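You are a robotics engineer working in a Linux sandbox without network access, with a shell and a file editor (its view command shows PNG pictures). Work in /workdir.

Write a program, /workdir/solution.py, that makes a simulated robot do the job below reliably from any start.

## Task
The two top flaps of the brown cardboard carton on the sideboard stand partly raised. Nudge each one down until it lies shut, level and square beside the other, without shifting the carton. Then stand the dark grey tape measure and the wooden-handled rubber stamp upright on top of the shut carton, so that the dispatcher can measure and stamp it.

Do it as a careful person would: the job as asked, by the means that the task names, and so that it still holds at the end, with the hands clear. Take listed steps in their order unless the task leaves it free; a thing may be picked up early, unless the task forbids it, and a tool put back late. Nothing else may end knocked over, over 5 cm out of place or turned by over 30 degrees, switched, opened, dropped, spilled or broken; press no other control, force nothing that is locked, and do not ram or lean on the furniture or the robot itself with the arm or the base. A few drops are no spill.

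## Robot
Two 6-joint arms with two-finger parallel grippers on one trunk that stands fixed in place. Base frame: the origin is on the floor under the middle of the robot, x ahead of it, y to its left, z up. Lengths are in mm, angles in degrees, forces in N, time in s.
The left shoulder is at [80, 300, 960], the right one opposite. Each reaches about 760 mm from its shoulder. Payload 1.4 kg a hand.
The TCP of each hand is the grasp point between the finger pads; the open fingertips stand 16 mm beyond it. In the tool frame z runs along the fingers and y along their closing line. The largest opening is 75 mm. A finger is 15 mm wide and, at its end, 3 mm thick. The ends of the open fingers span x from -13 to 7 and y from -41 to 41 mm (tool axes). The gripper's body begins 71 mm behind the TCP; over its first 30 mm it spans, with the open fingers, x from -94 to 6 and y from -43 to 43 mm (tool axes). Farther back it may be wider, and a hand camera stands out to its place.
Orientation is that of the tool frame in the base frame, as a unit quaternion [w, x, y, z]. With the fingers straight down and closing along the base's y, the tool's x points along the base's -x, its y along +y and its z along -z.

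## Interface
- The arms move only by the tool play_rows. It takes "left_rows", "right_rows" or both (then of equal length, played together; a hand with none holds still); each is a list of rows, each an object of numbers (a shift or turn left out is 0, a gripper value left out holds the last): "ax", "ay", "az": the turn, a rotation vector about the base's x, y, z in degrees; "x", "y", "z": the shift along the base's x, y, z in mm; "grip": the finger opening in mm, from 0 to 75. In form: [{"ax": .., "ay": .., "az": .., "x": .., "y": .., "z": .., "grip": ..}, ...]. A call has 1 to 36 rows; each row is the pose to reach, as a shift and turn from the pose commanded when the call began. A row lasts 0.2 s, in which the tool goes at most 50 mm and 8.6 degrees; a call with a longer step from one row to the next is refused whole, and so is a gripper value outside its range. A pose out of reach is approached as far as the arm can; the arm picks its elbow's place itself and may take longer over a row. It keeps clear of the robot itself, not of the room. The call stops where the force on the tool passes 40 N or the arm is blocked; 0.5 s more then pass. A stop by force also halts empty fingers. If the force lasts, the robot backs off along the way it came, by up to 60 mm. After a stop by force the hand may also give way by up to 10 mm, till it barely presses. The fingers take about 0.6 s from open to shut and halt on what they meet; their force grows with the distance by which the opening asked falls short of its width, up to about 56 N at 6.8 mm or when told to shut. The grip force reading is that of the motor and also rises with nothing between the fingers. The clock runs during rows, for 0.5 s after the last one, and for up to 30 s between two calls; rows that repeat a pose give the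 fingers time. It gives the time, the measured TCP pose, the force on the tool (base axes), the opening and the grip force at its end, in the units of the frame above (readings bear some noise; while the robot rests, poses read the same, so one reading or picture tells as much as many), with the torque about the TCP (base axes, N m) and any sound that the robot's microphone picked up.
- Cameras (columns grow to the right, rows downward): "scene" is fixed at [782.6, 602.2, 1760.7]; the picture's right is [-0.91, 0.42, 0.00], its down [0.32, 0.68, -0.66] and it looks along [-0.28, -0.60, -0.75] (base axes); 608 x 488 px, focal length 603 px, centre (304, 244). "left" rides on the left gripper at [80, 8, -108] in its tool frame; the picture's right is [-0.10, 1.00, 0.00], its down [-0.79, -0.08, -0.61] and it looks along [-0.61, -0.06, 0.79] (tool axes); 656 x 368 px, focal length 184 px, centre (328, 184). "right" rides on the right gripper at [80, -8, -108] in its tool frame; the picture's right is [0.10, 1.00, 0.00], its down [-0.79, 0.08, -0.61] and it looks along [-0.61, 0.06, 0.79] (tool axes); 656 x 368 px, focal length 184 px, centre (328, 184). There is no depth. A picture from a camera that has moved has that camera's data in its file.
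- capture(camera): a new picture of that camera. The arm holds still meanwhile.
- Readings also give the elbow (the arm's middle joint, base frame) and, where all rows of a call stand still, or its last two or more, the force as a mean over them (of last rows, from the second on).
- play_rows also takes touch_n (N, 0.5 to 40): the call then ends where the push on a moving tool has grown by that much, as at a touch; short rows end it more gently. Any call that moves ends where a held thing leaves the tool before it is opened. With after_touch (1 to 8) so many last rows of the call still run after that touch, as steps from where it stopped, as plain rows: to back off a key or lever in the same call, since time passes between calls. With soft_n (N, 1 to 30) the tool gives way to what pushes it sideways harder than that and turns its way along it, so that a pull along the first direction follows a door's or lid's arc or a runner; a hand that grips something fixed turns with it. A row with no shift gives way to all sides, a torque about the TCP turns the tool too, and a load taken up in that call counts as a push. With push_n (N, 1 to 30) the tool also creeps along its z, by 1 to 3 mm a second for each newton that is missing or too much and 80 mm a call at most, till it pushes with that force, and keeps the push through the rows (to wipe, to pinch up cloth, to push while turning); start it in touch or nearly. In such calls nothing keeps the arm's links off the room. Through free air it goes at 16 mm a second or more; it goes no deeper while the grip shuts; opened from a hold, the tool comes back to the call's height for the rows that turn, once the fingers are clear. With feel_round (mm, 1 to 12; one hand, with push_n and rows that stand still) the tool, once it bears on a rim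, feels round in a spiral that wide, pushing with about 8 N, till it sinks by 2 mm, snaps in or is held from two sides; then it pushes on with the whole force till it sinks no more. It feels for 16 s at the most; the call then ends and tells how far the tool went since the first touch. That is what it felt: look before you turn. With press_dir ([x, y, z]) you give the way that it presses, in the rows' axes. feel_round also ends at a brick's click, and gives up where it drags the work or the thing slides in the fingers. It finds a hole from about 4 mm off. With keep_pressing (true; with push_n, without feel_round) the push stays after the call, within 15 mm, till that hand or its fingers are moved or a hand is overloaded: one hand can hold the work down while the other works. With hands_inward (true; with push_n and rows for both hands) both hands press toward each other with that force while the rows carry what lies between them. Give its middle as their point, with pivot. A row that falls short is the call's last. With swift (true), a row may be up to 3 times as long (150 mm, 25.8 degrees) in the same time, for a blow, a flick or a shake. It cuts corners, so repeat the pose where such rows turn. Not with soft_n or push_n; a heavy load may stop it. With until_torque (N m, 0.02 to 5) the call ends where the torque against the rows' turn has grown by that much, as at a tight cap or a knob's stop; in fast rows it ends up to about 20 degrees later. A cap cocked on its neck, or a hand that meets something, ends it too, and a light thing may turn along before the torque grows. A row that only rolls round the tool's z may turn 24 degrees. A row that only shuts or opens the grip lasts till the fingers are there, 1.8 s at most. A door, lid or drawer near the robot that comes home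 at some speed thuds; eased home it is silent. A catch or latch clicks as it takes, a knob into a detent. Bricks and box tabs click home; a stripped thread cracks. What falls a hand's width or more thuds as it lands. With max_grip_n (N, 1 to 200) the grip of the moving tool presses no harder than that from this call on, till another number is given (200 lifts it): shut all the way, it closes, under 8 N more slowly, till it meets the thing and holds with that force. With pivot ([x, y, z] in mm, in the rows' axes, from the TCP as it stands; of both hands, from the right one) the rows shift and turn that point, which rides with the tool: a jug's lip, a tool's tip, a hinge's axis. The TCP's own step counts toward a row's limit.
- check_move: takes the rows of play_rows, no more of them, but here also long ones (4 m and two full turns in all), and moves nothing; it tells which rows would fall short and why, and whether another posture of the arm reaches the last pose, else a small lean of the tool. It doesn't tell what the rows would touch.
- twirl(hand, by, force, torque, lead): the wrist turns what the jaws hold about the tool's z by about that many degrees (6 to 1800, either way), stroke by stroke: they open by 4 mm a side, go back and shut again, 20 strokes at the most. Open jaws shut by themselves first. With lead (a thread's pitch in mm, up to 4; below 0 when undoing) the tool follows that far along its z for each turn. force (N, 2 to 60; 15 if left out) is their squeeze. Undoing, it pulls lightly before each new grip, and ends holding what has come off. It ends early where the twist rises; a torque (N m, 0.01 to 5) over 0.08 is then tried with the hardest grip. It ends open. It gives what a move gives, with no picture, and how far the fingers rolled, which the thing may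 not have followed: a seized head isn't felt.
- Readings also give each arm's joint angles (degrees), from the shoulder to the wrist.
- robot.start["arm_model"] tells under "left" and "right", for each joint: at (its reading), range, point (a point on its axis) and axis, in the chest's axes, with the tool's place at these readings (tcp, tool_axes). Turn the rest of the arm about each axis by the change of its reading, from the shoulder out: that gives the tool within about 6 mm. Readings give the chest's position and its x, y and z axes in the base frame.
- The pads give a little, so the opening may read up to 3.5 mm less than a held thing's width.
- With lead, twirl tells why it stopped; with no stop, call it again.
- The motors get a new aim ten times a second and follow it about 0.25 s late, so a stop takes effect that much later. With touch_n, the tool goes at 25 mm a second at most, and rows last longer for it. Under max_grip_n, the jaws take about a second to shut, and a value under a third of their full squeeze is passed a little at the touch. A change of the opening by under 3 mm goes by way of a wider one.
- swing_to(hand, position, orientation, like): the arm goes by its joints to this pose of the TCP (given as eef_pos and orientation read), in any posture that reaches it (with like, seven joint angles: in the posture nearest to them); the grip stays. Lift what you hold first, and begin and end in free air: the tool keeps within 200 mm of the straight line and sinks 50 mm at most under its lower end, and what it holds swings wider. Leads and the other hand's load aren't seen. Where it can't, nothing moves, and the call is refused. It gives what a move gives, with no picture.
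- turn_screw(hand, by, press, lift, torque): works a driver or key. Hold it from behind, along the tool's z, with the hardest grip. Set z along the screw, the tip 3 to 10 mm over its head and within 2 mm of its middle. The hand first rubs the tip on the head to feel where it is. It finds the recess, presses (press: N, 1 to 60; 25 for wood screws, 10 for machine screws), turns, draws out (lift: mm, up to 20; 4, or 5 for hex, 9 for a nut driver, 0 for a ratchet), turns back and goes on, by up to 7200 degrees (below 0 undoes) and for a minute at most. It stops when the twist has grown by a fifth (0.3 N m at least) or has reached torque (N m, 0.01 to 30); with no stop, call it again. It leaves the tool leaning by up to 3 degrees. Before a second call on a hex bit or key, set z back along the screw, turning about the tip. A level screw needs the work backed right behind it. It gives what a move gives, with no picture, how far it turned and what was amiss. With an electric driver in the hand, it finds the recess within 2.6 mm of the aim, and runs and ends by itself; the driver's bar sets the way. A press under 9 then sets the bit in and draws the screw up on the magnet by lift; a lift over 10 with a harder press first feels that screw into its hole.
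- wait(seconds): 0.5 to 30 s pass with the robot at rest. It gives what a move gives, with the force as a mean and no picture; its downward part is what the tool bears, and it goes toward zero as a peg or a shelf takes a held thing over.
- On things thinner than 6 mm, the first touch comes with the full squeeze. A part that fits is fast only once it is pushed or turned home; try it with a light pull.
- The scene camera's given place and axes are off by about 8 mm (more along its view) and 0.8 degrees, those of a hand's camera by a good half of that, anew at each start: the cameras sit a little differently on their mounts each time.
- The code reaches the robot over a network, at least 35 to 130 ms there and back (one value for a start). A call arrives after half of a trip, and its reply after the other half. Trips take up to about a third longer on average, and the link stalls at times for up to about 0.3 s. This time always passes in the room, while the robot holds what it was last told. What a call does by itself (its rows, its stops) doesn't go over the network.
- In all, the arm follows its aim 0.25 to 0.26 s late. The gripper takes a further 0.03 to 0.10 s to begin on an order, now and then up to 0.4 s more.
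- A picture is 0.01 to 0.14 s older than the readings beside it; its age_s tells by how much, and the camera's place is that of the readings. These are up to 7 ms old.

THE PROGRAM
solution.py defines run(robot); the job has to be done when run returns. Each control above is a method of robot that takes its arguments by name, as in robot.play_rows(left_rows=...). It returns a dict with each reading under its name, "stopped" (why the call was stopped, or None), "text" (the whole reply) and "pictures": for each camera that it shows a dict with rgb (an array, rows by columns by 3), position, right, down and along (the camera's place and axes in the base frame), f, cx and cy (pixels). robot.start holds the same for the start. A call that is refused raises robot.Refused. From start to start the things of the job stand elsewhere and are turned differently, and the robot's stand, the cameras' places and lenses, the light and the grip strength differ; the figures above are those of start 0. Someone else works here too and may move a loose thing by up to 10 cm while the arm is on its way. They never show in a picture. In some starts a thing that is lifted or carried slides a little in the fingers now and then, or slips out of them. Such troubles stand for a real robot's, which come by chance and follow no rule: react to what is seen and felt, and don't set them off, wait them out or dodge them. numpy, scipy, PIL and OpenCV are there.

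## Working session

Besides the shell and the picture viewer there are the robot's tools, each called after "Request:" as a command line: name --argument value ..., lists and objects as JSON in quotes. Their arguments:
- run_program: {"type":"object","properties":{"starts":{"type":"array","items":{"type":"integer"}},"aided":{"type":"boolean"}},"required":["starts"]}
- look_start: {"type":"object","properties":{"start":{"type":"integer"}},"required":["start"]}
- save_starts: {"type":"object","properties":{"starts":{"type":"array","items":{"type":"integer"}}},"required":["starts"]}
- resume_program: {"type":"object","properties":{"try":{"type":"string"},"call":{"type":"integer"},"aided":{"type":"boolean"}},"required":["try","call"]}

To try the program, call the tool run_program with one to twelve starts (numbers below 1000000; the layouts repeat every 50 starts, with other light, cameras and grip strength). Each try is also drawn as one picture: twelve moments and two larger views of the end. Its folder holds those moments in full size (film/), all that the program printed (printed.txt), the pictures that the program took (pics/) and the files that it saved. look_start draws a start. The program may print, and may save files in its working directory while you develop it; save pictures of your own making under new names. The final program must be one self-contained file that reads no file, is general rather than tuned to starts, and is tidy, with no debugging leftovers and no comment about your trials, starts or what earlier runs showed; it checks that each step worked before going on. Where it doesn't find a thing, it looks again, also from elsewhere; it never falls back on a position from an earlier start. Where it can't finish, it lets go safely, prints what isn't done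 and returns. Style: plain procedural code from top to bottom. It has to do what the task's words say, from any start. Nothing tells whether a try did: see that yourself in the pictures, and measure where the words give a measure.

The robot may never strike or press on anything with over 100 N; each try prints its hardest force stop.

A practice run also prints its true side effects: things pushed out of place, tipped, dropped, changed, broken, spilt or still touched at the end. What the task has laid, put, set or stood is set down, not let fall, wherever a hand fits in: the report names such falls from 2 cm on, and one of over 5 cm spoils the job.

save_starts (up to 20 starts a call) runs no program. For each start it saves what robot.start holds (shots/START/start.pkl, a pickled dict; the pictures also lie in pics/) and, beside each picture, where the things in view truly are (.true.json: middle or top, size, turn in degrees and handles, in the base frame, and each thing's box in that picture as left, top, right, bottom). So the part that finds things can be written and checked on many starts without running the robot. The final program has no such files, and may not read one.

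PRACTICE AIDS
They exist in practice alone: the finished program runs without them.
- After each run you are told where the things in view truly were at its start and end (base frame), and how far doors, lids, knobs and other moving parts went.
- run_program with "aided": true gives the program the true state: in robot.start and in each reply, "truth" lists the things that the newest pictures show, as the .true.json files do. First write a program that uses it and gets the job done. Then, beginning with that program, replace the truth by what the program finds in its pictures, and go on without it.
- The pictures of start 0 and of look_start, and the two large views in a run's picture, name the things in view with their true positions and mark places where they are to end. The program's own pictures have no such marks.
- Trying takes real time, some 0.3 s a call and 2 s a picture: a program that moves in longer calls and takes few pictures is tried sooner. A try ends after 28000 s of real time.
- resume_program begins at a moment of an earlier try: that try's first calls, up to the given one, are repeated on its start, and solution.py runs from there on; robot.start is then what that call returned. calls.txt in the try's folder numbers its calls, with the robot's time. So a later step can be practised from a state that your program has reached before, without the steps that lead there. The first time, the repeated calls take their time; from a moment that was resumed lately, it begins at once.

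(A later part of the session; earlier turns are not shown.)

```bash
cd /workdir && cat src/b_*.py
```

```text
# ---------------------------------------------------------------- vision

def project(view, points):
    local = (points - view["eye"]) @ view["axes"].T
    return view["centre"] + view["f"] * local[..., :2] / np.maximum(local[..., 2:], 1.0)


def depth_of(view, points):
    return (points - view["eye"]) @ view["axes"][2]


def rays(view, pixels):
    flat = (pixels - view["centre"]) / view["f"]
    return np.concatenate([flat, np.ones_like(flat[..., :1])], -1) @ view["axes"]


def sample(image, pixels):
    """Interpolated image values; zero outside the picture."""
    spots = np.clip(pixels, -9, 9999).astype(np.float32).reshape(-1, pixels.shape[-2], 2)
    values = [cv2.remap(image, spots[i:i + 30000], None, cv2.INTER_LINEAR) for i in range(0, len(spots), 30000)]
    return np.concatenate(values).reshape(pixels.shape[:-1] + image.shape[2:])


def read_pose(reading, hand):
    w, x, y, z = reading[hand + "_orientation"]
    return np.array(reading[hand + "_eef_pos"], float), Rotation.from_quat([x, y, z, w]).as_matrix()


def free_of_robot(view, camera, reading):
    """1 where the picture shows the room and 0 where it shows an arm."""
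    free = np.ones(view["rgb"].shape[:2], np.float32)
    for hand in SIDE:
        position, axes = read_pose(reading, hand)
        y = reading[hand + "_opening"] / 2
        if hand == camera:
            finger = np.array([(5, y - 2, 19), (5, y + 6, 19), (-14, y - 2, 3), (8, y + 27, -55), (8, y + 28, -70),
                               (8, y, -75), (-66, y - 2, -62)])
            body = np.array([(x, b * 50, z) for x, z in ((7, -56), (-70, -60), (7, -120)) for b in (1, -1)])
            for part in (finger, finger * [1, -1, 1], body):
                outline = cv2.convexHull(project(view, position + part @ axes.T).round().astype(np.int32))
                cv2.fillConvexPoly(free, outline, 0)
            continue
        centres, radii = arm_balls(hand, inverse(hand, position, axes), hand_balls(hand, 2 * y))
        for pixel, depth, radius in zip(project(view, centres), depth_of(view, centres), radii):
            if depth > 100:
                cv2.circle(free, (int(pixel[0]), int(pixel[1])), int((radius + 16) * view["f"] / depth), 0, -1)
    return free


def plumb(view):
    """The small turn of a camera that makes the room's straight lines upright, level and square."""
    lines = cv2.createLineSegmentDetector().detect(cv2.cvtColor(view["rgb"], cv2.COLOR_RGB2GRAY))[0]
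    turn = np.zeros(3)
    if lines is None:
        return turn
    lines = lines.reshape(-1, 2, 2)
    size = length(lines[:, 0] - lines[:, 1])
    worth = np.minimum(size, 120) / 40 * (size > 14) * (sample(view["free"], lines).min(1) > 0.99)
    normals = np.cross(rays(view, lines[:, 0]), rays(view, lines[:, 1]))
    normals /= length(normals)[:, None]
    for tolerance in (5, 4, 3, 2, 1.5, 1, 1, 0.7, 0.7, 0.7):
        turned = normals @ rot(turn).T
        direction = np.eye(3)[abs(turned).argmin(1)]
        miss, slope = np.degrees((turned * direction).sum(1)), np.cross(turned, direction)
        weighted = slope.T * worth / (1 + (miss / tolerance) ** 2) ** 2
        turn -= np.linalg.solve(weighted @ slope + np.eye(3) / 16, weighted @ miss + turn / 16)
    return turn


def turn_view(view, turn):
    view["eye"] = view["pivot"] + turn @ (view["eye"] - view["pivot"])
    view["axes"] = view["axes"] @ turn.T


def shift_view(view, shift):
    view["eye"], view["pivot"] = view["eye"] + shift, view["pivot"] + shift


def box_depth(view, boxes, grow):
    """For each pixel, the depth at which its ray enters a box (very far where it meets none)."""
    rows, columns = view["free"].shape
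    sight = rays(view, np.dstack(np.meshgrid(np.arange(0, columns, 2) + 0.5, np.arange(0, rows, 2) + 0.5)))
    depth = np.full(sight.shape[:2], 1e4)
    for middle, axes, half in boxes:
        origin, way = (view["eye"] - middle) @ axes, sight @ axes + 1e-9
        a, b = (-half - grow - origin) / way, (half + grow - origin) / way
        near, far = np.minimum(a, b).max(-1), np.maximum(a, b).min(-1)
        depth = np.where((near < far) & (near > 0), np.minimum(near, depth), depth)
    return cv2.resize(depth.astype(np.float32), (columns, rows), interpolation=cv2.INTER_NEAREST)


def make_view(camera, reading):
    """A picture with its camera, as brightness and two hues. A hand's camera is set right by the room's lines."""
    picture = reading["pictures"][camera]
    view = {"rgb": np.ascontiguousarray(picture["rgb"], np.uint8), "eye": np.array(picture["position"], float),
            "axes": np.array([picture["right"], picture["down"], picture["along"]], float),
            "f": picture["f"], "centre": np.array([picture["cx"], picture["cy"]]) - 0.5}
    view["free"] = free_of_robot(view, camera, reading)
    view["pivot"] = view["eye"]
    if camera in SIDE:
        view["pivot"] = read_pose(reading, camera)[0]
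        view["skew"] = rot(plumb(view))
        turn_view(view, view["skew"])
    red, green, blue = cv2.split(np.log(cv2.GaussianBlur(view["rgb"].astype(np.float32), (0, 0), 0.7) + 8))
    view["colour"] = np.dstack([(red + green + blue) / 3, red - green, green - blue])
    return view


def ground_colour(view, carton):
    """The colour of the sideboard's top as this camera gives it."""
    bare = view["free"] if carton is None else view["free"] * (box_depth(view, carton_boxes(carton), 15) > 9e3)
    pixels = project(view, np.stack(grid(np.arange(440.0, 790, 10), np.arange(-450.0, 450, 10), TABLE), -1))
    top = sample(view["colour"], pixels)[sample(bare, pixels) > 0.99]
    return np.median(top if len(top) > 60 else view["colour"][view["free"] > 0], 0)


def ramp(value, low, high):
    return np.clip((value - low) / (high - low), 0, 1)


def likeness(view, name):
    """How much each pixel looks like dark grey plastic (tape measure) or else like wood or card."""
    light, red, yellow = cv2.split(view["colour"] - view["ground"])
    if name == TAPE:
        return ramp(-light - 2 * np.minimum(red + yellow, 0), 0.4, 0.75) * ramp(red + yellow, 0.33, 0.23)
    return ramp(red + yellow, 0.12, 0.24) * (yellow > 0.08) * (yellow < 0.55) * (red > 0.02) * (red < 0.42)


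def carton_outline(view, corners):
    """Points on the carton's visible edges, each as two corners and a share between them."""
    rows = []
    for a, b in CARTON_EDGES + [(a, b) for a, b in FLAP_ENDS if corners[b, 2] - corners[a, 2] > 7]:
        count = int(length(corners[a] - corners[b]) / 7)
        rows += [(a, b, (k + 0.5) / count) for k in range(count)]
    a, b, share = (np.array(column) for column in zip(*rows))
    sight = corners[a] + share[:, None] * (corners[b] - corners[a]) - view["eye"]
    shown = sight @ view["axes"][2] > 20
    for origin, i, j in CARTON_FACES:
        u, v = corners[i] - corners[origin], corners[j] - corners[origin]
        normal = np.cross(u, v)
        reach = (corners[origin] - view["eye"]) @ normal / (sight @ normal + 1e-9)
        hit = view["eye"] + reach[:, None] * sight - corners[origin]
        inside = (abs(hit @ u / (u @ u) - 0.5) < 0.5) & (abs(hit @ v / (v @ v) - 0.5) < 0.5)
        shown &= ~(inside & (reach > 0) & (reach < 0.995))
    return a[shown], b[shown], share[shown]


def thing_outline(view, name, points):
    """Points round a thing's silhouette, in the same form as those of the carton."""
    pixels = project(view, points).astype(np.float32)
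    starts = np.cumsum([0] + [len(part) for part in PARTS[name]])
    hulls = [i + cv2.convexHull(pixels[i:j], returnPoints=False).ravel() for i, j in zip(starts, starts[1:])]
    rows = []
    for hull in hulls:
        after = np.roll(hull, -1)
        run = np.r_[0, np.cumsum(length(pixels[after] - pixels[hull]))]
        place = np.interp(np.arange(0, run[-1], max(1.5, run[-1] / 70)), run, np.arange(len(run)))
        for k, share in zip(place.astype(int) % len(hull), place % 1):
            spot = (pixels[hull[k]] + share * (pixels[after[k]] - pixels[hull[k]])).tolist()
            if all(other is hull or cv2.pointPolygonTest(pixels[other], spot, True) < -0.5 for other in hulls):
                rows.append((hull[k], after[k], share))
    return [np.array(column) for column in zip(*rows)] if rows else [np.zeros(0)] * 3


def fit_edges(view, model, outline, guess, spread, ranges, turn_spread, judge):
    """Draw a model's outline onto the picture's edges.

    The camera may turn a little too. judge(inside, outside) tells, from the pixels on an edge's two sides,
    how far it counts and whether it is in view. The fit's match is the share of the outline that lies
    on edges, and its support is by how many points these outnumber the others.
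    """
    prior = np.r_[guess, 0.0, 0.0, 0.0]
    state, stiffness = prior.copy(), np.r_[spread, [turn_spread] * 3] ** -2.0

    def points(values):
        return (model(values[:-3]) - view["pivot"]) @ rot(values[-3:]) + view["pivot"]

    def trace(values, a, b, share):
        corners = points(values)
        return project(view, corners[a] + share[:, None] * (corners[b] - corners[a]))

    for reach in ranges:
        a, b, share = outline(points(state))
        if len(a) < 10:
            return Fit(prior[:-3], np.zeros(3), 0.0, 0.0)
        pixels = trace(state, a, b, share)
        tangent = trace(state, a, b, share + 0.01) - pixels
        tangent = (tangent / (length(tangent)[:, None] + 1e-9))[:, None]
        normal = tangent[..., ::-1] * [1, -1]
        offsets = np.arange(-reach, reach + 0.01, 0.25)
        line = pixels[:, None] + offsets[:, None] * normal
        step = sum(sample(view["colour"], line + k * tangent + normal)
                   - sample(view["colour"], line + k * tangent - normal) for k in (-1.5, 0, 1.5))
        edge = length(step * [1, 1.5, 1.5]) / 3
        peak = np.pad(edge[:, 1:-1] * (edge[:, 1:-1] >= np.maximum(edge[:, 2:], edge[:, :-2])), ((0, 0), (1, 1)))
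        strength = peak ** 2 / (peak ** 2 + 0.07 ** 2)
        strength *= judge(line - 2 * normal, line + 2 * normal)[0]
        best = np.argmax(strength * np.exp(-0.85 * (offsets / reach) ** 2), 1)
        shown = judge(pixels - 2 * normal[:, 0], pixels + 2 * normal[:, 0])[1]
        miss, weight = offsets[best], strength[np.arange(len(best)), best] * shown
        slope = np.stack([((trace(state + e, a, b, share) - pixels) * normal[:, 0]).sum(1) / 0.1
                          for e in 0.1 * np.eye(len(state))], 1)
        change = np.zeros(len(state))
        for _ in range(6):
            weighted = slope.T * weight / (1 + ((miss - slope @ change) / (0.35 * reach)) ** 2) ** 2 / 2
            change = np.linalg.solve(weighted @ slope + np.diag(stiffness),
                                     weighted @ miss + (prior - state) * stiffness)
        state += change
    hits = (weight * np.exp(-0.25 * (miss - slope @ change) ** 2)).sum()
    return Fit(state[:-3], state[-3:], hits / (0.8 * shown.sum() + 0.2 * len(a)), 2 * hits - shown.sum())


def best_of(fits):
    return max(fits, key=lambda fit: fit.match)


def fit_carton(view, guess, spread, turn_spread=0.4, ranges=(12, 9, 6, 4, 3, 3)):
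    def judge(inside, outside):
        shown = sample(view["free"], inside) * sample(view["free"], outside) > 0.99
        return shown, shown

    return fit_edges(view, carton_corners, lambda corners: carton_outline(view, corners), guess, spread, ranges,
                     turn_spread, judge)


def rims(view, spots, points, shares):
    """For a convex body put at each spot: pixels on its outline, their outward normals and their weights."""
    pixels = project(view, spots[:, None] + points).astype(np.float32)
    angles = np.arange(14, dtype=np.float32) * np.pi / 7
    rim = np.take_along_axis(pixels, (pixels @ np.stack([np.cos(angles), np.sin(angles)])).argmax(1)[..., None], 1)
    side = np.roll(rim, -1, 1) - rim
    pixels = np.concatenate([rim + share * side for share in shares], 1)
    side = np.tile(side, (1, len(shares), 1))
    size = length(side) + 1e-6
    return pixels, side[..., ::-1] * [1, -1] / size[..., None], size / size.sum(1, keepdims=True)


def flap_angle(view, carton, flap):
    """The angle at which the flap's own colour fills its outline and ends there; nan where that doesn't show."""
    angles = np.arange(0.0, 71, 2)[:, None]
    side, slope = 1 if flap == 4 else -1, np.radians(angles)

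    def pixels(along, out):
        return project(view, on_carton(carton, along, side * (HALF_WIDTH - out * np.cos(slope)),
                                       HINGE_HEIGHT + 1 + out * np.sin(slope)))

    face = pixels(*grid(np.arange(-120.0, 121, 20), np.arange(20.0, 90, 20)))
    own = np.median(sample(view["colour"], face), 1, keepdims=True)
    end, out = grid([-1, 1], np.arange(30.0, 95, 4))
    inside, outside = pixels(end * (HALF_LENGTH - 5), out), pixels(end * (HALF_LENGTH + 5), out)
    shown = sample(view["free"], inside) * sample(view["free"], outside) > 0.99
    within, beyond = (length(sample(view["colour"], spots) - own) for spots in (inside, outside))
    score = (shown * (beyond - within) / (beyond + within + 0.05)).mean(1)
    return angles[score.argmax(), 0] if score.max() > 0.25 else np.nan


def fit_flaps(view, carton, spread, turn_spread=0.4):
    """Fit the carton, read its flaps' angles, and fit it again with these."""
    fit = fit_carton(view, carton, np.r_[spread, 2, 2], turn_spread)
    turned = dict(view)
    turn_view(turned, rot(fit.turn))
    angles = np.array([flap_angle(turned, fit.pose, flap) for flap in (4, 5)])
    guess = np.r_[fit.pose[:4], np.where(np.isnan(angles), carton[4:], angles)]
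    return fit_carton(view, guess, np.r_[spread, 0.3, 0.3], turn_spread)


def search_carton(view, flaps, turn_spread=0.4):
    """Look for the carton all over the sideboard."""
    card = (cv2.GaussianBlur(likeness(view, "carton"), (0, 0), 3) - 0.5) * view["free"]
    spots = np.stack(grid(np.arange(350.0, 830, 15), np.arange(-300.0, 301, 15), TABLE), -1)
    guesses = []
    for yaw in range(0, 180, 10):
        rim, out, weight = rims(view, spots, carton_corners(np.r_[0, 0, 0, yaw, flaps]), (0.1, 0.3, 0.5, 0.7, 0.9))
        score = ((sample(card, rim - 6 * out) - sample(card, rim + 6 * out)) * weight).sum(1)
        guesses.append((score.max(), [*spots[score.argmax()], yaw, *flaps]))
    fits = [fit_carton(view, guess, [50, 50, 6, 20, 8, 8], turn_spread, (14, 12, 9, 6, 4, 3))
            for _, guess in sorted(guesses, reverse=True)[:4]]
    return fit_flaps(view, best_of(fits).pose, [50, 50, 6, 20], turn_spread)


def thing_maps(view, name, carton):
    """The maps by which a thing is told from its ground.

    Against the carton the stamp's colour tells nothing, and the carton's own edges are left out.
    """
    light, red, yellow = cv2.split(view["colour"])
    like, depth = likeness(view, name), box_depth(view, carton_boxes(carton), 4)
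    level = (red + yellow) / 0.13 if name == STAMP else (-light - 1.5 * (red + yellow)) / 0.3
    vague = (depth < 9e3) * like * (name == STAMP)
    corners = carton_corners(carton)
    a, b, share = carton_outline(view, corners)
    ends = project(view, corners[a] + share[:, None] * (corners[b] - corners[a])).clip(-999, 9999).round()
    same_edge = (a[1:] == a[:-1]) & (b[1:] == b[:-1]) & (np.diff(share) < 0.08)
    cv2.polylines(depth, list(np.stack([ends[:-1], ends[1:]], 1)[same_edge].astype(np.int32)), False, 0, 4)
    return np.dstack([like, level, vague, depth * (view["free"] > 0)]).astype(np.float32)


def judge_rim(maps, depth, inside, outside):
    """How much pairs of pixels look like the rim of a thing at that depth, and whether it would show there."""
    inner, outer = sample(maps, inside), sample(maps, outside)
    shown = (np.minimum(inner[..., 3], outer[..., 3]) > depth - 30) & (depth > 60)
    contrast = np.maximum(ramp(inner[..., 1] - outer[..., 1], 0.2, 1.2) * (1 - inner[..., 2]), outer[..., 2])
    return np.maximum(0.15 + 0.85 * inner[..., 0], 0.6 * outer[..., 2]) * contrast * shown, shown


def fit_thing(view, name, maps, guess):
    depth = max(depth_of(view, guess[:3] + 35 * UP), 50)
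    reach = np.clip(8 * view["f"] / depth, 4, 10)
    return fit_edges(view, lambda values: np.vstack(thing_parts(name, values)),
                     lambda points: thing_outline(view, name, points), guess, [12, 12, 5, 20, 0.01],
                     (reach, reach, 0.7 * reach, 3, 3), 0.01,
                     lambda inside, outside: judge_rim(maps, depth, inside, outside))


def search_thing(view, name, carton, spots, may_lie, expected=None):
    """Fit a thing at the likeliest of the spots for each turn, then nearer and farther, and keep the best fit.

    Of fits that are about as good, the one closest to the expected pose and to a surface wins.
    """
    def merit(fit):
        change = 0 if expected is None else length((fit.pose - expected)[[0, 1, 2, 4]])
        return fit.match - min(0.004 * change, 0.12) - 0.003 * abs(wrap(fit.pose[2] - TABLE, CARTON_HEIGHT))

    maps, guesses = thing_maps(view, name, carton), [] if expected is None else [expected]
    for turn in [(yaw, 0) for yaw in range(0, 180, 15)] + [(yaw, 90) for yaw in range(0, 360, 20) if may_lie]:
        score = 0.0
        for part in thing_parts(name, np.r_[0, 0, 0, turn])[:2]:
            rim, out, weight = rims(view, spots, part, (0.25, 0.75))
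            depth = depth_of(view, spots + part.mean(0))[:, None]
            out *= 5 * view["f"] / np.maximum(depth, 50)[..., None]
            likely, shown = judge_rim(maps, depth, rim - out, rim + out)
            step = length(sample(view["colour"], rim - out) - sample(view["colour"], rim + out))
            score += ((likely * ramp(step, 0.03, 0.12) + 0.3 * ~shown) * weight).sum(1)
        guesses.append(np.r_[spots[score.argmax()], turn])
    best = max((fit_thing(view, name, maps, guess) for guess in guesses), key=merit)
    ends = best.pose[:3] + np.outer([0, 70], UP)
    guesses = [best.pose + np.r_[farther * way / length(way), yaw, 0]
               for way in ends - view["eye"] for farther in (-18, 9) for yaw in (-12, 12)]
    return max([best] + [fit_thing(view, name, maps, guess) for guess in guesses], key=merit)


def spots_near(point, reach, step, heights=(-8.0, 0.0, 8.0)):
    offsets = np.arange(-reach, reach + 1.0, step)
    return point[:3] + np.stack(grid(offsets, offsets, heights), -1)


def resting_spots(carton):
    """Places that an arm can reach on the sideboard beside the carton and, once it is shut, on the carton."""
    spots = np.stack(grid(np.arange(310.0, 820, 9), np.arange(-560.0, 561, 9), TABLE), -1)
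    gap = gaps(spots + 60 * UP, 0, carton_boxes(carton)[:1])
    on_top = (gap < -5) & (max(carton[4:]) < SHUT_ANGLE)
    spots[on_top, 2] += CARTON_HEIGHT
    reach = np.minimum(*(length(spots - arm_base(hand)) for hand in SIDE))
    return spots[(reach < 770) & (on_top | (gap > 5))]
```

```bash
cd /workdir && cat src/c_*.py
```

```text
# ---------------------------------------------------------------- motion

def pose_of(rig, hand):
    return read_pose(rig["reading"], hand)


def true_pose(rig, hand):
    """The hand's pose as its camera last showed it to differ from the readings."""
    (position, axes), (shift, skew) = pose_of(rig, hand), rig["error"][hand]
    return position + shift, skew @ axes


def as_read(rig, hand, position, axes):
    """What the readings would be with the hand truly at this pose."""
    shift, skew = rig["error"][hand]
    return position - shift, skew.T @ axes


def opening_of(rig, hand):
    return rig["reading"][hand + "_opening"]


def holds(rig, hand):
    return opening_of(rig, hand) > 10 and rig["reading"][hand + "_gripper_force"] > 8


def other_hand(hand):
    return "left" if hand == "right" else "right"


def obstacles(rig, hand, without=None):
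    """Boxes round the carton (the first three), the things and the other hand."""
    boxes = [] if rig["carton"] is None else carton_boxes(rig["carton"])
    for name, thing in rig["things"].items():
        if name != without:
            boxes += thing_boxes(name, thing)
    position, axes = pose_of(rig, other_hand(hand))
    return boxes + [(position - 95 * axes[:, 2], axes, np.array([90.0, 55.0, 105.0]))]


def play(rig, hand, positions, axes, stride):
    """Follow finely spaced poses at up to stride mm a row, easing in and out. False if that was stopped."""
    turns = length(rotvec(axes[1:] @ np.swapaxes(axes[:-1], 1, 2)))
    effort = np.r_[0, np.cumsum(np.maximum(length(np.diff(positions, axis=0)) / stride, turns / 6.5) + 1e-6)]
    count = int(effort[-1]) + 2
    pace = np.minimum(np.minimum(np.arange(count), np.arange(count)[::-1]) + 1, 2)
    picks = np.interp(np.cumsum(pace) / pace.sum() * effort[-1], effort, np.arange(len(effort))).round().astype(int)
    for first in range(0, count, 36):
        origin, frame = rig["aim"][hand]
        part = picks[first:first + 36]
        values = np.hstack([positions[part] - origin, rotvec(axes[part] @ frame.T)])
        rows = [dict(zip(("x", "y", "z", "ax", "ay", "az"), row)) for row in values.tolist()]
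        rig["reading"] = rig["robot"].play_rows(**{hand + "_rows": rows})
        stopped = rig["reading"]["stopped"]
        rig["aim"][hand] = pose_of(rig, hand) if stopped else (positions[part[-1]], axes[part[-1]])
        if stopped or length(pose_of(rig, hand)[0] - positions[part[-1]]) > 50:
            return False
    return True


def within_reach(hand, position, axes):
    """The pose itself, or else with the fingers leant outward as little as the arm needs to get there."""
    across = rot(bearing(hand, position) * UP)[:, 1]
    leant = rot(-np.arange(0.0, 25.0)[:, None] * across) @ axes
    return position, leant[np.argmax(np.minimum(joint_room(inverse(hand, position, leant)), 0))]


def slide(rig, hand, position, axes, stride=14.0):
    """Move the commanded pose along a straight line."""
    (origin, frame), (position, axes) = rig["aim"][hand], within_reach(hand, position, axes)
    share = np.linspace(0, 1, 201)[:, None]
    return play(rig, hand, origin + share * (position - origin), rot(share * rotvec(axes @ frame.T)) @ frame, stride)


def trim(rig, hand, position, axes, tolerance):
    """Bring the measured pose to a pose close by, commanding as far beyond it as the soft joints trail."""
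    for _ in range(3):
        at, frame = pose_of(rig, hand)
        miss, twist = position - at, rotvec(within_reach(hand, position, axes)[1] @ frame.T)
        if length(miss) < tolerance and length(twist) < tolerance:
            break
        aim, aim_axes = rig["aim"][hand]
        if not slide(rig, hand, position + np.clip(aim + 0.8 * miss - position, -12, 12), rot(0.6 * twist) @ aim_axes):
            return False
    return length(pose_of(rig, hand)[0] - position) < tolerance + 6


def shortfall(gap, run):
    """By how much paths come nearer to things than they should, given how near their two ends are."""
    need = np.minimum(gap[:, :1] + 0.3 * run, gap[:, -1:] + 0.3 * (run[:, -1:] - run))
    return np.maximum(np.minimum(need - 2, 35) - gap, 0).max(1)


def travel(rig, hand, goal, stride=40.0, load=None):
    """Go to joint angles by the shortest of a family of arcs that keeps clear. load: name and tool points."""
    start = inverse(hand, *rig["aim"][hand])
    if abs(goal - start).max() < 0.5:
        return True
    balls, offset = hand_balls(hand, opening_of(rig, hand)), rig["error"][hand][0]
    if load:
        balls, offset = np.vstack([balls, np.c_[load[1], np.full(len(load[1]), 4.0)]]), offset - SAG * UP
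    boxes = obstacles(rig, hand, load[0] if load else None)
    lift, fold, begin, end = grid([0, 6, 12, 18, 26, 36], [0, 12, 25, 40], [0, 0.25], [1, 0.75])

    def arcs(count, k):
        share = np.linspace(0, 1, count)
        done = ramp(share, begin[k, None], end[k, None])[..., None]
        bulge = lift[k, None] * [0, -1, 0, 0.6, 0, 0] + fold[k, None] * [0, -1, 1, 0, 0, 0]
        joints = start + (3 - 2 * done) * done ** 2 * (goal - start) + np.sin(np.pi * share)[:, None] * bulge[:, None]
        return np.clip(joints, np.minimum(JOINT_LOW, start), np.maximum(JOINT_HIGH, start))

    centres, radii = arm_balls(hand, arcs(40, np.arange(len(lift))).reshape(-1, 6), balls)
    centres = centres.reshape(len(lift), 40, -1, 3) + offset
    run = np.cumsum(length(np.diff(centres, axis=1, prepend=centres[:, :1])).max(-1), 1)
    gap = gaps(centres, radii, boxes).min(-1)
    over_clutter = gaps(centres, radii, []).min(-1) - 70
    best = np.argmin(shortfall(gap, run) + 0.3 * shortfall(over_clutter, run) + 0.01 * run[:, -1])
    if gap[best].min() < min(gap[best, 0] - 4, 0):
        return False
    positions, axes = forward(hand, arcs(800, np.array([best]))[0])[:2]
    if not play(rig, hand, positions, axes, stride):
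        rig["aim"][hand] = pose_of(rig, hand)
    return length(pose_of(rig, hand)[0] - positions[-1]) < 50


def raise_hand(rig, hand, height):
    """Go up to that height without turning, drawing back toward the shoulder where the reach needs it."""
    position, axes = rig["aim"][hand]
    rise, inward = height - position[2], -rot(bearing(hand, position) * UP)[:, 0]
    if rise > 0:
        goals = position + rise * UP + np.arange(0.0, 0.6 * rise, 3)[:, None] * inward
        reached = joint_room(inverse(hand, goals, axes)) >= 0
        slide(rig, hand, goals[np.argmax(reached) if reached.any() else -1], axes, 20.0)


def lower_to_rest(rig, hand, axes, lowest, stride):
    """Step straight down till the hand no longer follows, then ease the push. False if it meets nothing."""
    heights = [pose_of(rig, hand)[0][2]]
    while len(heights) < 4 or np.ptp(heights[-4:]) > 3.5:
        if heights[-1] < lowest or not slide(rig, hand, rig["aim"][hand][0] - 6 * UP, axes, stride):
            return bool(rig["reading"]["stopped"])
        heights.append(pose_of(rig, hand)[0][2])
    return slide(rig, hand, rig["aim"][hand][0] + 4 * UP, axes)


def move_fingers(rig, hand, opening, force=40):
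    rows = [{"grip": float(opening)}] * 2
    rig["reading"] = rig["robot"].play_rows(**{hand + "_rows": rows}, max_grip_n=force)
    return opening_of(rig, hand)


def open_fingers(rig, hand, opening):
    for _ in range(3):
        if abs(opening_of(rig, hand) - opening) > 4 or holds(rig, hand):
            move_fingers(rig, hand, opening)


def park(rig, hand):
    """Draw the arm back to where it hides the least of the work from the scene camera."""
    swing, lean = grid(SIDE[hand] * np.arange(0.0, 61, 15), [-12.0, -30.0])
    joints = np.stack(np.broadcast_arrays(swing, lean, 68 - lean, 75.0, 90.0, 0.0), -1)
    centres, radii = arm_balls(hand, joints, hand_balls(hand, WIDE))
    eye = np.array(rig["robot"].start["pictures"]["scene"]["position"])
    sight = np.stack(grid(np.arange(400.0, 760, 50), np.arange(-400.0, 401, 50), TABLE + 50), -1) - eye
    aside = length(np.cross((centres - eye)[:, :, None], sight / length(sight)[:, None]))
    hidden = (aside < radii[:, None] + 15).any(1).sum(1)
    crowding = np.maximum(60 - gaps(centres, radii, obstacles(rig, hand)[:-1]).min(1), 0)
    return travel(rig, hand, joints[np.argmin(hidden + crowding + 0.02 * abs(swing) - 0.02 * lean)])
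```

```bash
cd /workdir && cat src/d_*.py
```

```text
# ---------------------------------------------------------------- looking

def take_view(rig, camera):
    view = make_view(camera, {**rig["reading"], "pictures": rig["robot"].capture(camera=camera)["pictures"]})
    view.update(rig["cameras"][camera])
    return view


def locate_hand(rig, hand, view):
    """Tell by the carton where the hand and its camera truly are, and correct the view for that."""
    carton, shift = rig["carton"], rig["error"][hand][0] * [0.5, 0.5, 0.8]
    fit = best_of(fit_carton(view, carton - np.r_[shift + up * UP, 0, 0, 0], [3, 3, 6, 0.5, 0.5, 0.5],
                             ranges=(18, 14, 9, 6, 4, 3, 3)) for up in (0, -10, 10))
    view["sees_carton"] = fit.match > CARTON_MATCH and abs(carton[:3] - fit.pose[:3]).max() < 30
    shift = carton[:3] - fit.pose[:3] if view["sees_carton"] else shift
    rig["error"][hand] = shift, view["skew"]
    shift_view(view, shift)


def look(rig, camera):
    view = take_view(rig, camera)
    if camera in SIDE:
        locate_hand(rig, camera, view)
    return view


def go_to_lookout(rig, hand, heading):
    """Hold a hand where its camera looks over the sideboard, turned inward by the heading."""
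    position = arm_base(hand) + rot(SIDE[hand] * 5 * UP) @ [245.0, 0.0, 165.0]
    travel(rig, hand, inverse(hand, *within_reach(hand, position, attitude(-SIDE[hand] * heading, 33.0))))


def survey(rig, heading):
    """Find the carton and the two things with all three cameras, and set the scene camera right by the carton."""
    scene = take_view(rig, "scene")
    scene["ground"] = ground_colour(scene, None)
    seen = search_carton(scene, [30.0, 30.0])
    if seen.match > CARTON_MATCH:
        rig["carton"] = np.r_[seen.pose[:2], TABLE, seen.pose[3:]]
    poses, views = [], []
    for hand in SIDE:
        go_to_lookout(rig, hand, heading)
        view = take_view(rig, hand)
        view["ground"] = rig["cameras"][hand]["ground"] = ground_colour(view, rig["carton"])
        views.append(view)
        if rig["carton"] is None:
            fit = search_carton(view, [30.0, 30.0])
        else:
            fit = fit_carton(view, rig["carton"], [12, 12, 5, 0.7, 2, 2], ranges=(14, 12, 9, 6, 4, 3, 3))
        if fit.match > CARTON_MATCH:
            poses.append(fit.pose)
            rig["carton"] = np.r_[np.mean(poses, 0)[:2], TABLE, fit.pose[3:]]
    if rig["carton"] is None:
        return False
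    seen = best_of([seen, fit_flaps(scene, rig["carton"], [30, 30, 6, 3])])
    if seen.match > CARTON_MATCH:
        rig["carton"][3:] = seen.pose[3:]
        turn_view(scene, rot(seen.turn))
        shift_view(scene, rig["carton"][:3] - seen.pose[:3])
    rig["cameras"]["scene"] = {key: scene[key] for key in ("eye", "pivot", "axes", "ground")}
    for hand, view in zip(SIDE, views):
        locate_hand(rig, hand, view)
    for name in PARTS:
        find_in(rig, views + [scene], name)
    return True


def check_carton(rig, flaps=False):
    """Bring the carton, and its flaps if asked, up to date by the scene camera. True unless it has moved."""
    before, view = rig["carton"], look(rig, "scene")
    if flaps:
        fit = fit_flaps(view, before, [6, 6, 0.1, 2], 0.01)
    else:
        fit = fit_carton(view, before, [6, 6, 0.1, 2, 1, 1], 0.01)
    if fit.match < CARTON_MATCH + 0.15:
        other = search_carton(view, before[4:], 0.01)
        fit = other if other.match > fit.match + 0.1 and other.support > fit.support else fit
    if fit.match < CARTON_MATCH:
        return True
    carton = np.r_[fit.pose[:2], TABLE, fit.pose[3:]]
    if abs(wrap(carton[3] - before[3])) > 90:
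        carton = np.r_[carton[:3], carton[3] + 180, carton[5], carton[4]]
    stayed = length(carton[:2] - before[:2]) < 10 and abs(wrap(carton[3] - before[3])) < 4
    rig["carton"] = np.r_[(before if stayed else carton)[:4], (carton if flaps else before)[4:]]
    return stayed


def find_near(rig, camera, name, reach):
    """Find a thing within reach of where it was."""
    view, expected = look(rig, camera), rig["things"][name]
    spots = spots_near(expected, reach, max(4.0, reach / 16))
    fit = search_thing(view, name, rig["carton"], spots, name in rig["handled"], expected)
    moved = length(fit.pose[:3] - expected[:3]) > 25 or lies(fit.pose) != lies(expected)
    found = fit.match > (SEARCH_MATCH if moved else NEAR_MATCH)[name]
    if found:
        rig["things"][name] = fit.pose
    return found


def find_in(rig, views, name):
    """Search each view all over and round the thing's last place. Keep what the other views bear out best."""
    carton, before, may_lie = rig["carton"], rig["things"].get(name), name in rig["handled"]
    regions = [resting_spots(carton)]
    if before is not None:
        regions.append(regions[0][np.argsort(length(regions[0][:, :2] - before[:2]))[:600]])
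    best = SEARCH_MATCH[name]
    for view in views:
        for spots in regions:
            fit = search_thing(view, name, carton, spots, may_lie)
            if fit.match < NEAR_MATCH[name]:
                continue
            second = max(search_thing(other, name, carton, spots_near(fit.pose, 24, 6), may_lie, fit.pose).match
                         for other in views if other is not view)
            far = before is not None and length(fit.pose[:2] - before[:2]) > 130
            merit = fit.match + max(second - 0.5, -0.1 if second else 0) - 0.1 * far
            if merit > best:
                best, rig["things"][name] = merit, fit.pose
    return best > SEARCH_MATCH[name]


def find_anew(rig, name):
    """Draw both arms back and look for a thing with all cameras, from one lookout after another."""
    for heading in LOOKOUTS:
        for hand in SIDE:
            go_to_lookout(rig, hand, heading)
        check_carton(rig)
        if find_in(rig, [look(rig, camera) for camera in rig["cameras"]], name):
            return True
    return False


# ---------------------------------------------------------------- the flaps

def plan_nudge(rig, flap):
    """The hand, and its poses above the flap and with its lower fingertip on the shut flap."""
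    carton, side = rig["carton"], 1 if flap == 4 else -1
    slope = np.radians(np.clip(carton[flap], 0, 60))
    lever = 0.66 * FLAP * np.cos(slope)
    rise = FLAP * np.sin(slope) + 22
    along, veer, tilt, roll, ease = grid(np.arange(-110.0, 111, 22), [-30, -15, 0, 15, 30], np.arange(36.0, 85, 4),
                                         [-95, -75, -55, 55, 75, 95], [0, 8, 16])
    tips = on_carton(carton, along, side * (HALF_WIDTH - lever), CARTON_HEIGHT)
    finger = np.stack(np.broadcast_arrays(0.0, -np.sign(roll) * (WIDE / 2 + 3), 16.0), -1)[..., None]
    shut, half_shut = carton.copy(), carton.copy()
    shut[flap], half_shut[flap] = 0, carton[flap] / 2
    plans = []
    for hand in SIDE:
        heading, things = bearing(hand, tips) + veer, obstacles(rig, hand)[3:]
        low_axes, high_axes = attitude(heading, tilt, roll), attitude(heading, tilt + ease, roll)
        low, high = tips - (low_axes @ finger)[..., 0], tips + rise * UP - (high_axes @ finger)[..., 0]
        low_joints, high_joints = inverse(hand, low, low_axes), inverse(hand, high, high_axes)
        room = np.minimum(joint_room(low_joints), joint_room(high_joints))
        for sign in (-1, 1):
            k = np.flatnonzero((room > 1) & (np.sign(roll) == sign))
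            if not len(k):
                continue
            balls = hand_balls(hand, WIDE)
            rest = balls[(balls[:, 1] * sign > 0) | (balls[:, 2] < -50)]
            above = clearance(hand, high_joints[k], balls, carton_boxes(carton) + things)
            midway = clearance(hand, 0.75 * low_joints[k] + 0.25 * high_joints[k], rest, carton_boxes(half_shut))
            below = clearance(hand, low_joints[k], rest, carton_boxes(shut) + things)
            cost = (np.maximum(18 - above, 0) + 0.5 * np.maximum(15 - midway, 0) + np.maximum(20 - below, 0)
                    + 0.3 * np.maximum(10 - room[k], 0) + 0.1 * ease[k] + 0.03 * abs(along[k]) + 0.03 * tilt[k]
                    + 0.02 * abs(veer[k]))
            best = k[np.argmin(cost)]
            plans.append((cost.min(), hand, (high[best], high_axes[best]), (low[best], low_axes[best])))
    return min(plans, key=lambda plan: plan[0])[1:] if plans else None


def nudge_flap(rig, flap):
    """Press a flap down with one fingertip and ease it home."""
    plan = plan_nudge(rig, flap)
    if plan is None:
        return
    hand, high, (low, axes) = plan
    open_fingers(rig, hand, WIDE)
    if travel(rig, hand, inverse(hand, *high)) and trim(rig, hand, *high, 8.0) and check_carton(rig):
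        look(rig, hand)
        low = as_read(rig, hand, low, axes)[0]
        if slide(rig, hand, low + 16 * UP, axes, 8.0) and lower_to_rest(rig, hand, axes, low[2] - 25, 0.8):
            rig["carton"][flap] = 0.0
        slide(rig, hand, *high, 20.0)
    park(rig, hand)


def open_flaps(rig):
    """The flaps that are not shut, the one nearer to the robot first."""
    hinges = carton_corners(rig["carton"])[[2, 8], 0]
    return [flap for flap in 4 + np.argsort(hinges) if rig["carton"][flap] > SHUT_ANGLE]


def shut_flaps(rig):
    for _ in range(7):
        if not open_flaps(rig):
            break
        nudge_flap(rig, open_flaps(rig)[0])
        check_carton(rig, flaps=True)
    return not open_flaps(rig)


# ---------------------------------------------------------------- the two things

def stands_on_carton(rig, name):
    if name not in rig["things"] or lies(rig["things"][name]):
        return False
    along, across, height = (rig["things"][name][:3] - rig["carton"][:3]) @ axes_of(rig["carton"])
    return abs(along) < HALF_LENGTH - 8 and abs(across) < HALF_WIDTH - 8 and abs(height - CARTON_HEIGHT) < 30


def tightness(gap):
    """What it costs to pass something by this gap."""
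    return 0.3 * np.maximum(22 - gap, 0) ** 2 + 1e3 * (gap < 2)


def plan_places(rig, hand, name, height):
    """For each tilt in TILTS: the cost, foot and heading of the best place for a thing on the carton."""
    along, across = grid(np.arange(-96.0, 97, 12), np.arange(-55.0, 56, 11))
    spots = on_carton(rig["carton"], along, across, CARTON_HEIGHT)
    cost = 0.02 * (np.maximum(abs(along) - 70, 0) ** 2 + np.maximum(abs(across) - 35, 0) ** 2)
    other = TAPE if name == STAMP else STAMP
    if other in rig["things"]:
        apart = length(spots - rig["things"][other][:3])
        cost += 0.2 * np.maximum(115 - apart, 0) + 1e3 * (apart < 80)
    if not stands_on_carton(rig, other):
        reach = length(spots - arm_base(other_hand(hand)))
        left_over = np.where(length(spots[:, None] - spots) > 110, reach, 1e3).min(1)
        cost += 0.06 * (left_over - reach.min()) + 0.3 * np.maximum(left_over - 600, 0) - 0.02 * (reach - reach.max())
    spot, veer = grid(np.arange(len(spots)), np.arange(-45.0, 46, 15))
    heading = bearing(hand, spots[spot]) + veer
    balls, boxes = hand_balls(hand, 60.0), obstacles(rig, hand, name)
    places = []
    for tilt in TILTS:
        axes = attitude(heading, tilt)
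        joints = inverse(hand, spots[spot] + height * UP, axes)
        room = np.minimum(joint_room(joints), joint_room(inverse(hand, spots[spot] + (height + 25) * UP, axes)))
        total = np.where(room > 0, cost[spot] + 0.03 * abs(veer) + 0.3 * np.maximum(10 - room, 0), 1e4)
        k = np.flatnonzero(room > 0)
        if len(k):
            total[k] += 0.5 * tightness(clearance(hand, joints[k], balls, boxes))
        best = np.argmin(total)
        places.append((total[best], spots[spot[best]], heading[best]))
    return places


def place_costs(places, tilt):
    """What each place costs a hand that took the thing with this tilt: any other tilt leans the thing."""
    lean = abs(TILTS - np.asarray(tilt)[..., None])
    return np.array([place[0] for place in places]) + 0.7 * lean + 0.1 * lean ** 2 + 1e3 * (lean > 18)


def plan_grasp(rig, name, earlier):
    """The best way to take a thing. It is direct if it serves to stand the thing on the carton.

    A lying thing is best taken from its top end. The tape measure then barely fits, so the fingers come in level.
    """
    thing = rig["things"][name]
    lying, plans = lies(thing), []
    for hand in SIDE:
        radial, square = bearing(hand, thing[:3]), thing[3] + 90 * lying
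        if lying:
            veer, tilt, height = grid(wrap(square - radial + LYING_HEADINGS[name]), TILTS, LYING_GRASP_HEIGHT[name])
            askew = abs(wrap(radial + veer - square))
            width = np.full(len(veer), 66 if name == TAPE else 32)
        else:
            veer, tilt, height = grid(np.r_[-88:89:4, wrap(square - radial, 180)], TILTS, GRASP_HEIGHTS[name])
            askew = abs(wrap(radial + veer - square, 180)) * (name == TAPE)
            width = 32 * np.cos(np.radians(askew)) + 62 * np.sin(np.radians(askew))
        heading = radial + veer
        positions, axes = grasp_point(thing, height), attitude(heading, tilt)
        lead = -38 * np.cross(axes[..., 1], UP) * (lying and name == TAPE)
        joints, lifted, behind = (inverse(hand, positions + shift, axes) for shift in (0, 20 * UP, 20 * UP + lead))
        room = np.minimum(joint_room(joints), joint_room(lifted))
        k = np.flatnonzero(room > 0)
        if not len(k):
            continue
        onward = place_costs(plan_places(rig, hand, name, GRASP_HEIGHTS[name][0]), tilt).min(1)
        direct = (askew < 13) & (onward < 500) & (not lying)
        common = 0.5 * np.maximum(10 - room, 0) + 0.002 * veer ** 2 + (1.5 if lying else 0.05) * abs(tilt - 48)
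        common += np.where(direct, onward + 0.5 * askew + 0.5 * (height - GRASP_HEIGHTS[name][0]),
                           60 + 40 * rig["turns"][name] + 0.4 * askew - 0.5 * height)
        if earlier:
            common += 12 if hand != earlier["hand"] else np.minimum(0.2 * abs(wrap(heading - earlier["heading"])), 12)
        for opening in OPENINGS:
            slack = (opening - width[k]) / 2
            cost = common[k] + 0.2 * np.maximum(15 - slack, 0) ** 2 + 1e3 * (slack < 2)
            for pose in (joints, lifted, behind) if lying else (joints,):
                cost += tightness(clearance(hand, pose[k], hand_balls(hand, opening), obstacles(rig, hand, name)))
            best = k[np.argmin(cost)]
            plans.append({"cost": cost.min(), "hand": hand, "heading": heading[best], "height": height[best],
                          "position": positions[best] + lead[best], "axes": axes[best], "opening": opening,
                          "direct": direct[best]})
    return min((plan for plan in plans if plan["cost"] < 1e3), key=lambda plan: plan["cost"], default=None)


def stand_off(rig, hand, name, position, axes, far):
    """A pose behind and above a grasp, with a clear straight way to it: just off the thing, or far for a view."""
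    back, up = (80, 62) if far else (22, 40)
    radial, ahead = rot(bearing(hand, position) * UP), axes[:, 2] * [1, 1, 0] / length(axes[:2, 2])
    higher, farther, inward, lean = grid(up * np.arange(0.0, 1.1, 0.25), [-back, -back / 2, 0, 20, 40],
                                         [0, 20, 40] if far else [0], np.arange(0.0, 21, 4))
    positions = (position + (up + higher)[:, None] * UP - (back + farther)[:, None] * ahead
                 - inward[:, None] * radial[:, 0])
    leant = rot(-lean[:, None] * radial[:, 1]) @ axes
    start, joints = inverse(hand, position, axes), inverse(hand, positions, leant)
    balls, boxes = hand_balls(hand, opening_of(rig, hand)), obstacles(rig, hand, name)
    cost = tightness(clearance(hand, joints, balls, obstacles(rig, hand) if far else boxes) - 5)
    for share in (0.25, 0.5, 0.75):
        cost += 0.5 * tightness(clearance(hand, start + share * (joints - start), balls, boxes))
    positions, leant = as_read(rig, hand, positions, leant)
    beyond = np.maximum(-joint_room(inverse(hand, positions, leant)), 0)
    best = np.argmin(cost + 0.3 * higher + 0.2 * abs(farther) + 0.25 * inward + lean + 200 * beyond)
    return positions[best], leant[best]


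def alike(plan, other, distance, angle):
    return (plan["hand"] == other["hand"] and length(plan["position"] - other["position"]) < distance
            and length(rotvec(plan["axes"] @ other["axes"].T)) < angle)


def approach(rig, name):
    """Bring the open fingers round a thing, looking and planning anew at each stage. Gives the plan, or None."""
    plan = above = None
    for _ in range(7):
        earlier, plan = plan, plan_grasp(rig, name, plan)
        if plan is None:
            return None
        hand, position, axes = plan["hand"], plan["position"], plan["axes"]
        if above and alike(plan, earlier, 20, 12):
            break
        park(rig, other_hand(hand))
        if earlier and alike(plan, earlier, 45, 20):
            open_fingers(rig, hand, plan["opening"])
            above = stand_off(rig, hand, name, position, axes, far=False)
            arrived = travel(rig, hand, inverse(hand, *above), 20.0) and trim(rig, hand, *above, 5.0)
        else:
            above = None
            arrived = travel(rig, hand, inverse(hand, *stand_off(rig, hand, name, position, axes, far=True)))
            check_carton(rig)
        if not (arrived and find_near(rig, hand, name, 20.0 if above else 120.0)):
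            return None
    else:
        return None
    open_fingers(rig, hand, plan["opening"])
    spot, pose = rig["things"][name][:3], as_read(rig, hand, position + 3 * UP, axes)
    arrived = slide(rig, hand, *pose) and trim(rig, hand, *pose, 5.0)
    if not (arrived and find_near(rig, hand, name, 20.0) and length(rig["things"][name][:3] - spot) < 25):
        slide(rig, hand, *above)
        return None
    trim(rig, hand, *as_read(rig, hand, grasp_point(rig["things"][name], plan["height"]), axes), 3.5)
    return plan


def let_go(rig, hand, name, hold):
    """Open the fingers and draw them back off the thing, to where the camera sees it."""
    position, axes = true_pose(rig, hand)
    rig["things"][name] = thing_at(position + axes @ hold[0], axes @ hold[1])
    open_fingers(rig, hand, np.clip(opening_of(rig, hand) + 22, 52, WIDE))
    slide(rig, hand, *stand_off(rig, hand, name, position, axes, far=False), 12.0)
    travel(rig, hand, inverse(hand, *stand_off(rig, hand, name, position, axes, far=True)), 25.0)


def set_down(rig, hand, position, axes):
    """From well above, lower what the hand holds till it rests, with the hand near that pose."""
    position, axes = as_read(rig, hand, position, axes)
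    miss = position - pose_of(rig, hand)[0]
    if length(miss[:2]) > 6 and not slide(rig, hand, rig["aim"][hand][0] + miss * [1, 1, 0], axes):
        return False
    height = pose_of(rig, hand)[0][2] - position[2]
    if height > 20 and not slide(rig, hand, rig["aim"][hand][0] - (height - 16) * UP, axes, 6.0):
        return False
    return holds(rig, hand) and lower_to_rest(rig, hand, axes, position[2] - 30, 3.0) and holds(rig, hand)


def turn_in_place(rig, plan, name, hold, frame):
    """Set the thing down close by, turned and placed so that the next grasp is easy."""
    hand, thing = plan["hand"], rig["things"][name]
    rig["turns"][name] += 1
    dx, dy, turn = grid(np.arange(-45.0, 46, 15), np.arange(-60.0, 61, 15), np.arange(-90.0, 91, 6))
    feet = thing[:3] + np.stack([dx, dy, 0 * dx], -1)
    axes = rot(turn[:, None] * UP) @ frame
    boxes = obstacles(rig, hand, name)
    cost = 0.15 * np.hypot(dx, dy) + 0.05 * abs(turn) + 1e3 * (feet[:, 0] < min(thing[0], 520))
    for share, opening in ((0.35, 35.0), (0.7, 35.0), (1.0, 60.0)):
        between = rot(share * turn[:, None] * UP) @ frame
        joints = inverse(hand, thing[:3] + share * (feet - thing[:3]) - between @ hold[0] + 10 * UP, between)
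        cost += tightness(clearance(hand, joints, hand_balls(hand, opening), boxes))
        cost += 3 * np.maximum(-joint_room(joints), 0)
    cost += tightness(gaps(feet + 70 * UP, 38, boxes))
    veer = wrap(thing[3] + turn - bearing(hand, feet), 180) * (name == TAPE)
    joints = inverse(hand, feet + plan["height"] * UP, attitude(bearing(hand, feet) + veer, 57.0))
    cost += (0.3 * abs(veer) + 2 * np.maximum(8 - joint_room(joints), 0)
             + tightness(clearance(hand, joints, hand_balls(hand, WIDE), boxes) - 5))
    best = np.argmin(cost)
    position = feet[best] - axes[best] @ hold[0]
    return (slide(rig, hand, *as_read(rig, hand, position + (20 + SAG) * UP, axes[best]))
            and set_down(rig, hand, position, axes[best]))


def carry(rig, hand, name, hold, position, axes):
    """Bring what the hand holds to well above a pose. False if it doesn't get there or is lost on the way."""
    load = name, np.vstack([part[::3] for part in PARTS[name]]) @ hold[1].T + hold[0]
    over = within_reach(hand, *as_read(rig, hand, position + (35 + SAG) * UP, axes))
    return holds(rig, hand) and travel(rig, hand, inverse(hand, *over), 28.0, load) and holds(rig, hand)


def put_upright(rig, hand, name, hold):
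    """Set a thing that lay on its side down before the shoulder: upright, or else with its top end to the arm."""
    x, y, z, yaw, roll, lean = grid(np.arange(490.0, 611, 20), SIDE[hand] * np.arange(200.0, 381, 30), TABLE,
                                    np.arange(0.0, 360, 5), [0, 90], [-8, 0, 8, 20])
    spots = np.c_[x, y, z]
    feet, frames = thing_frame(np.c_[spots, yaw, roll])
    axes = frames @ hold[1].T @ rot(lean[:, None] * [0, 1, 0])
    positions, boxes = feet - axes @ hold[0], obstacles(rig, hand, name)
    joints, lifted = inverse(hand, positions, axes), inverse(hand, positions + 45 * UP, axes)
    room = np.minimum(joint_room(joints), joint_room(lifted))
    k = np.flatnonzero(room > 0)
    if not len(k):
        return False
    cost = np.where(roll, 100 + 0.5 * abs(wrap(yaw + 90 - bearing(hand, feet))), 1e3 * (lean > 8))
    cost += 2 * abs(lean) + 2 * np.maximum(8 - room, 0)
    cost += 0.03 * length(spots - rig["things"][name][:3]) + tightness(gaps(spots + 120 * UP, 85, boxes))
    for pose in (joints, lifted):
        cost[k] += tightness(clearance(hand, pose[k], hand_balls(hand, WIDE), boxes))
    best = k[np.argmin(cost[k])]
    pose = positions[best], axes[best]
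    return cost[best] < 1e3 and carry(rig, hand, name, hold, *pose) and set_down(rig, hand, *pose)


def carry_to_carton(rig, plan, name, hold, frame):
    hand = plan["hand"]
    tilt, heading = np.degrees([np.arccos(-frame[2, 2]), np.arctan2(frame[1, 2], frame[0, 2])])
    for _ in range(3):
        places = plan_places(rig, hand, name, plan["height"])
        best = np.argmin(place_costs(places, tilt))
        _, foot, way = places[best]
        axes = attitude(way, tilt if abs(TILTS[best] - tilt) < 2 else TILTS[best]) @ attitude(heading, tilt).T @ frame
        position = foot - axes @ hold[0]
        if carry(rig, hand, name, hold, position, axes):
            if look(rig, hand)["sees_carton"] or check_carton(rig):
                return set_down(rig, hand, position, axes)
        elif holds(rig, hand):
            check_carton(rig)
        else:
            break
    return False


def move_thing(rig, plan, name):
    """Take the thing between the fingers to the carton, or else to where it is easier to take. False if lost.

    hold is the thing's foot and its axes, in the tool's axes.
    """
    hand = plan["hand"]
    width = move_fingers(rig, hand, 0.0)
    rig["handled"].add(name)
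    (position, frame), thing = true_pose(rig, hand), rig["things"][name]
    if name == TAPE and width < 36 and not lies(thing):
        thing[3] = np.degrees(np.arctan2(frame[1, 2], frame[0, 2]))
    (foot, turned), (aim, axes) = thing_frame(thing), rig["aim"][hand]
    hold = (foot - position) @ frame, frame.T @ turned
    hold[0][1] -= (grasp_point(thing, plan["height"]) - position) @ frame[:, 1]
    if not (holds(rig, hand) and slide(rig, hand, aim + (25 + SAG) * UP, axes) and holds(rig, hand)):
        done = False
    elif lies(thing):
        done = put_upright(rig, hand, name, hold)
    elif plan["direct"] and width < 38:
        done = carry_to_carton(rig, plan, name, hold, frame)
    else:
        done = turn_in_place(rig, plan, name, hold, frame)
    if not done and carry(rig, hand, name, hold, position, frame):
        set_down(rig, hand, position, frame)
    elif not done and holds(rig, hand):
        lower_to_rest(rig, hand, rig["aim"][hand][1], TABLE + 20, 3.0)
    let_go(rig, hand, name, hold)
    return done


def stand_on_carton(rig, name):
    """True once the thing has been seen standing on the carton."""
    seen = name in rig["things"] or find_anew(rig, name)
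    for _ in range(9):
        if not seen or stands_on_carton(rig, name):
            break
        plan = approach(rig, name)
        seen = plan and move_thing(rig, plan, name) and find_near(rig, plan["hand"], name, 40.0)
        seen = seen or find_anew(rig, name)
    return seen and stands_on_carton(rig, name)


def still_on_carton(rig, name):
    return (stands_on_carton(rig, name) and (find_near(rig, "scene", name, 20.0) or find_anew(rig, name))
            and stands_on_carton(rig, name))


# ---------------------------------------------------------------- the job

def do_job(rig):
    """Gives a list of what is not done."""
    for hand in SIDE:
        raise_hand(rig, hand, TABLE + 100)
    if not any(survey(rig, heading) for heading in LOOKOUTS):
        return ["the carton was not found"]
    if not shut_flaps(rig):
        return ["a flap is not shut, so nothing was stood on the carton"]
    missing = [TAPE, STAMP]
    for _ in range(2):
        placed = [name for name in PARTS if name not in missing or stand_on_carton(rig, name)]
        for hand in SIDE:
            park(rig, hand)
        check_carton(rig, flaps=True)
        missing = [name for name in PARTS if not (name in placed and still_on_carton(rig, name))]
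        if not missing:
            break
    return ["a flap is not shut"] * bool(open_flaps(rig)) + [f"the {name} is not seen standing on the carton"
                                                             for name in missing]


def stand_clear(rig, hand):
    """Set down whatever the hand still holds and draw the arm back."""
    if holds(rig, hand):
        lower_to_rest(rig, hand, rig["aim"][hand][1], TABLE + 20, 3.0)
        open_fingers(rig, hand, WIDE)
        raise_hand(rig, hand, pose_of(rig, hand)[0][2] + 80)
    park(rig, hand)


def run(robot):
    rig = {"robot": robot, "reading": robot.start, "carton": None, "things": {}, "handled": set(),
           "turns": {name: 0 for name in PARTS}, "cameras": {camera: {} for camera in (*SIDE, "scene")},
           "aim": {hand: read_pose(robot.start, hand) for hand in SIDE},
           "error": {hand: (np.zeros(3), np.eye(3)) for hand in SIDE}}
    try:
        not_done = do_job(rig)
    except robot.Refused as refusal:
        not_done = [f"the job was broken off, as the robot refused a move ({refusal})"]
    for hand in SIDE:
        try:
            stand_clear(rig, hand)
        except robot.Refused:
            not_done.append(f"the {hand} hand could not be drawn back")
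    for what in not_done:
        print(f"Not done: {what}.")
```

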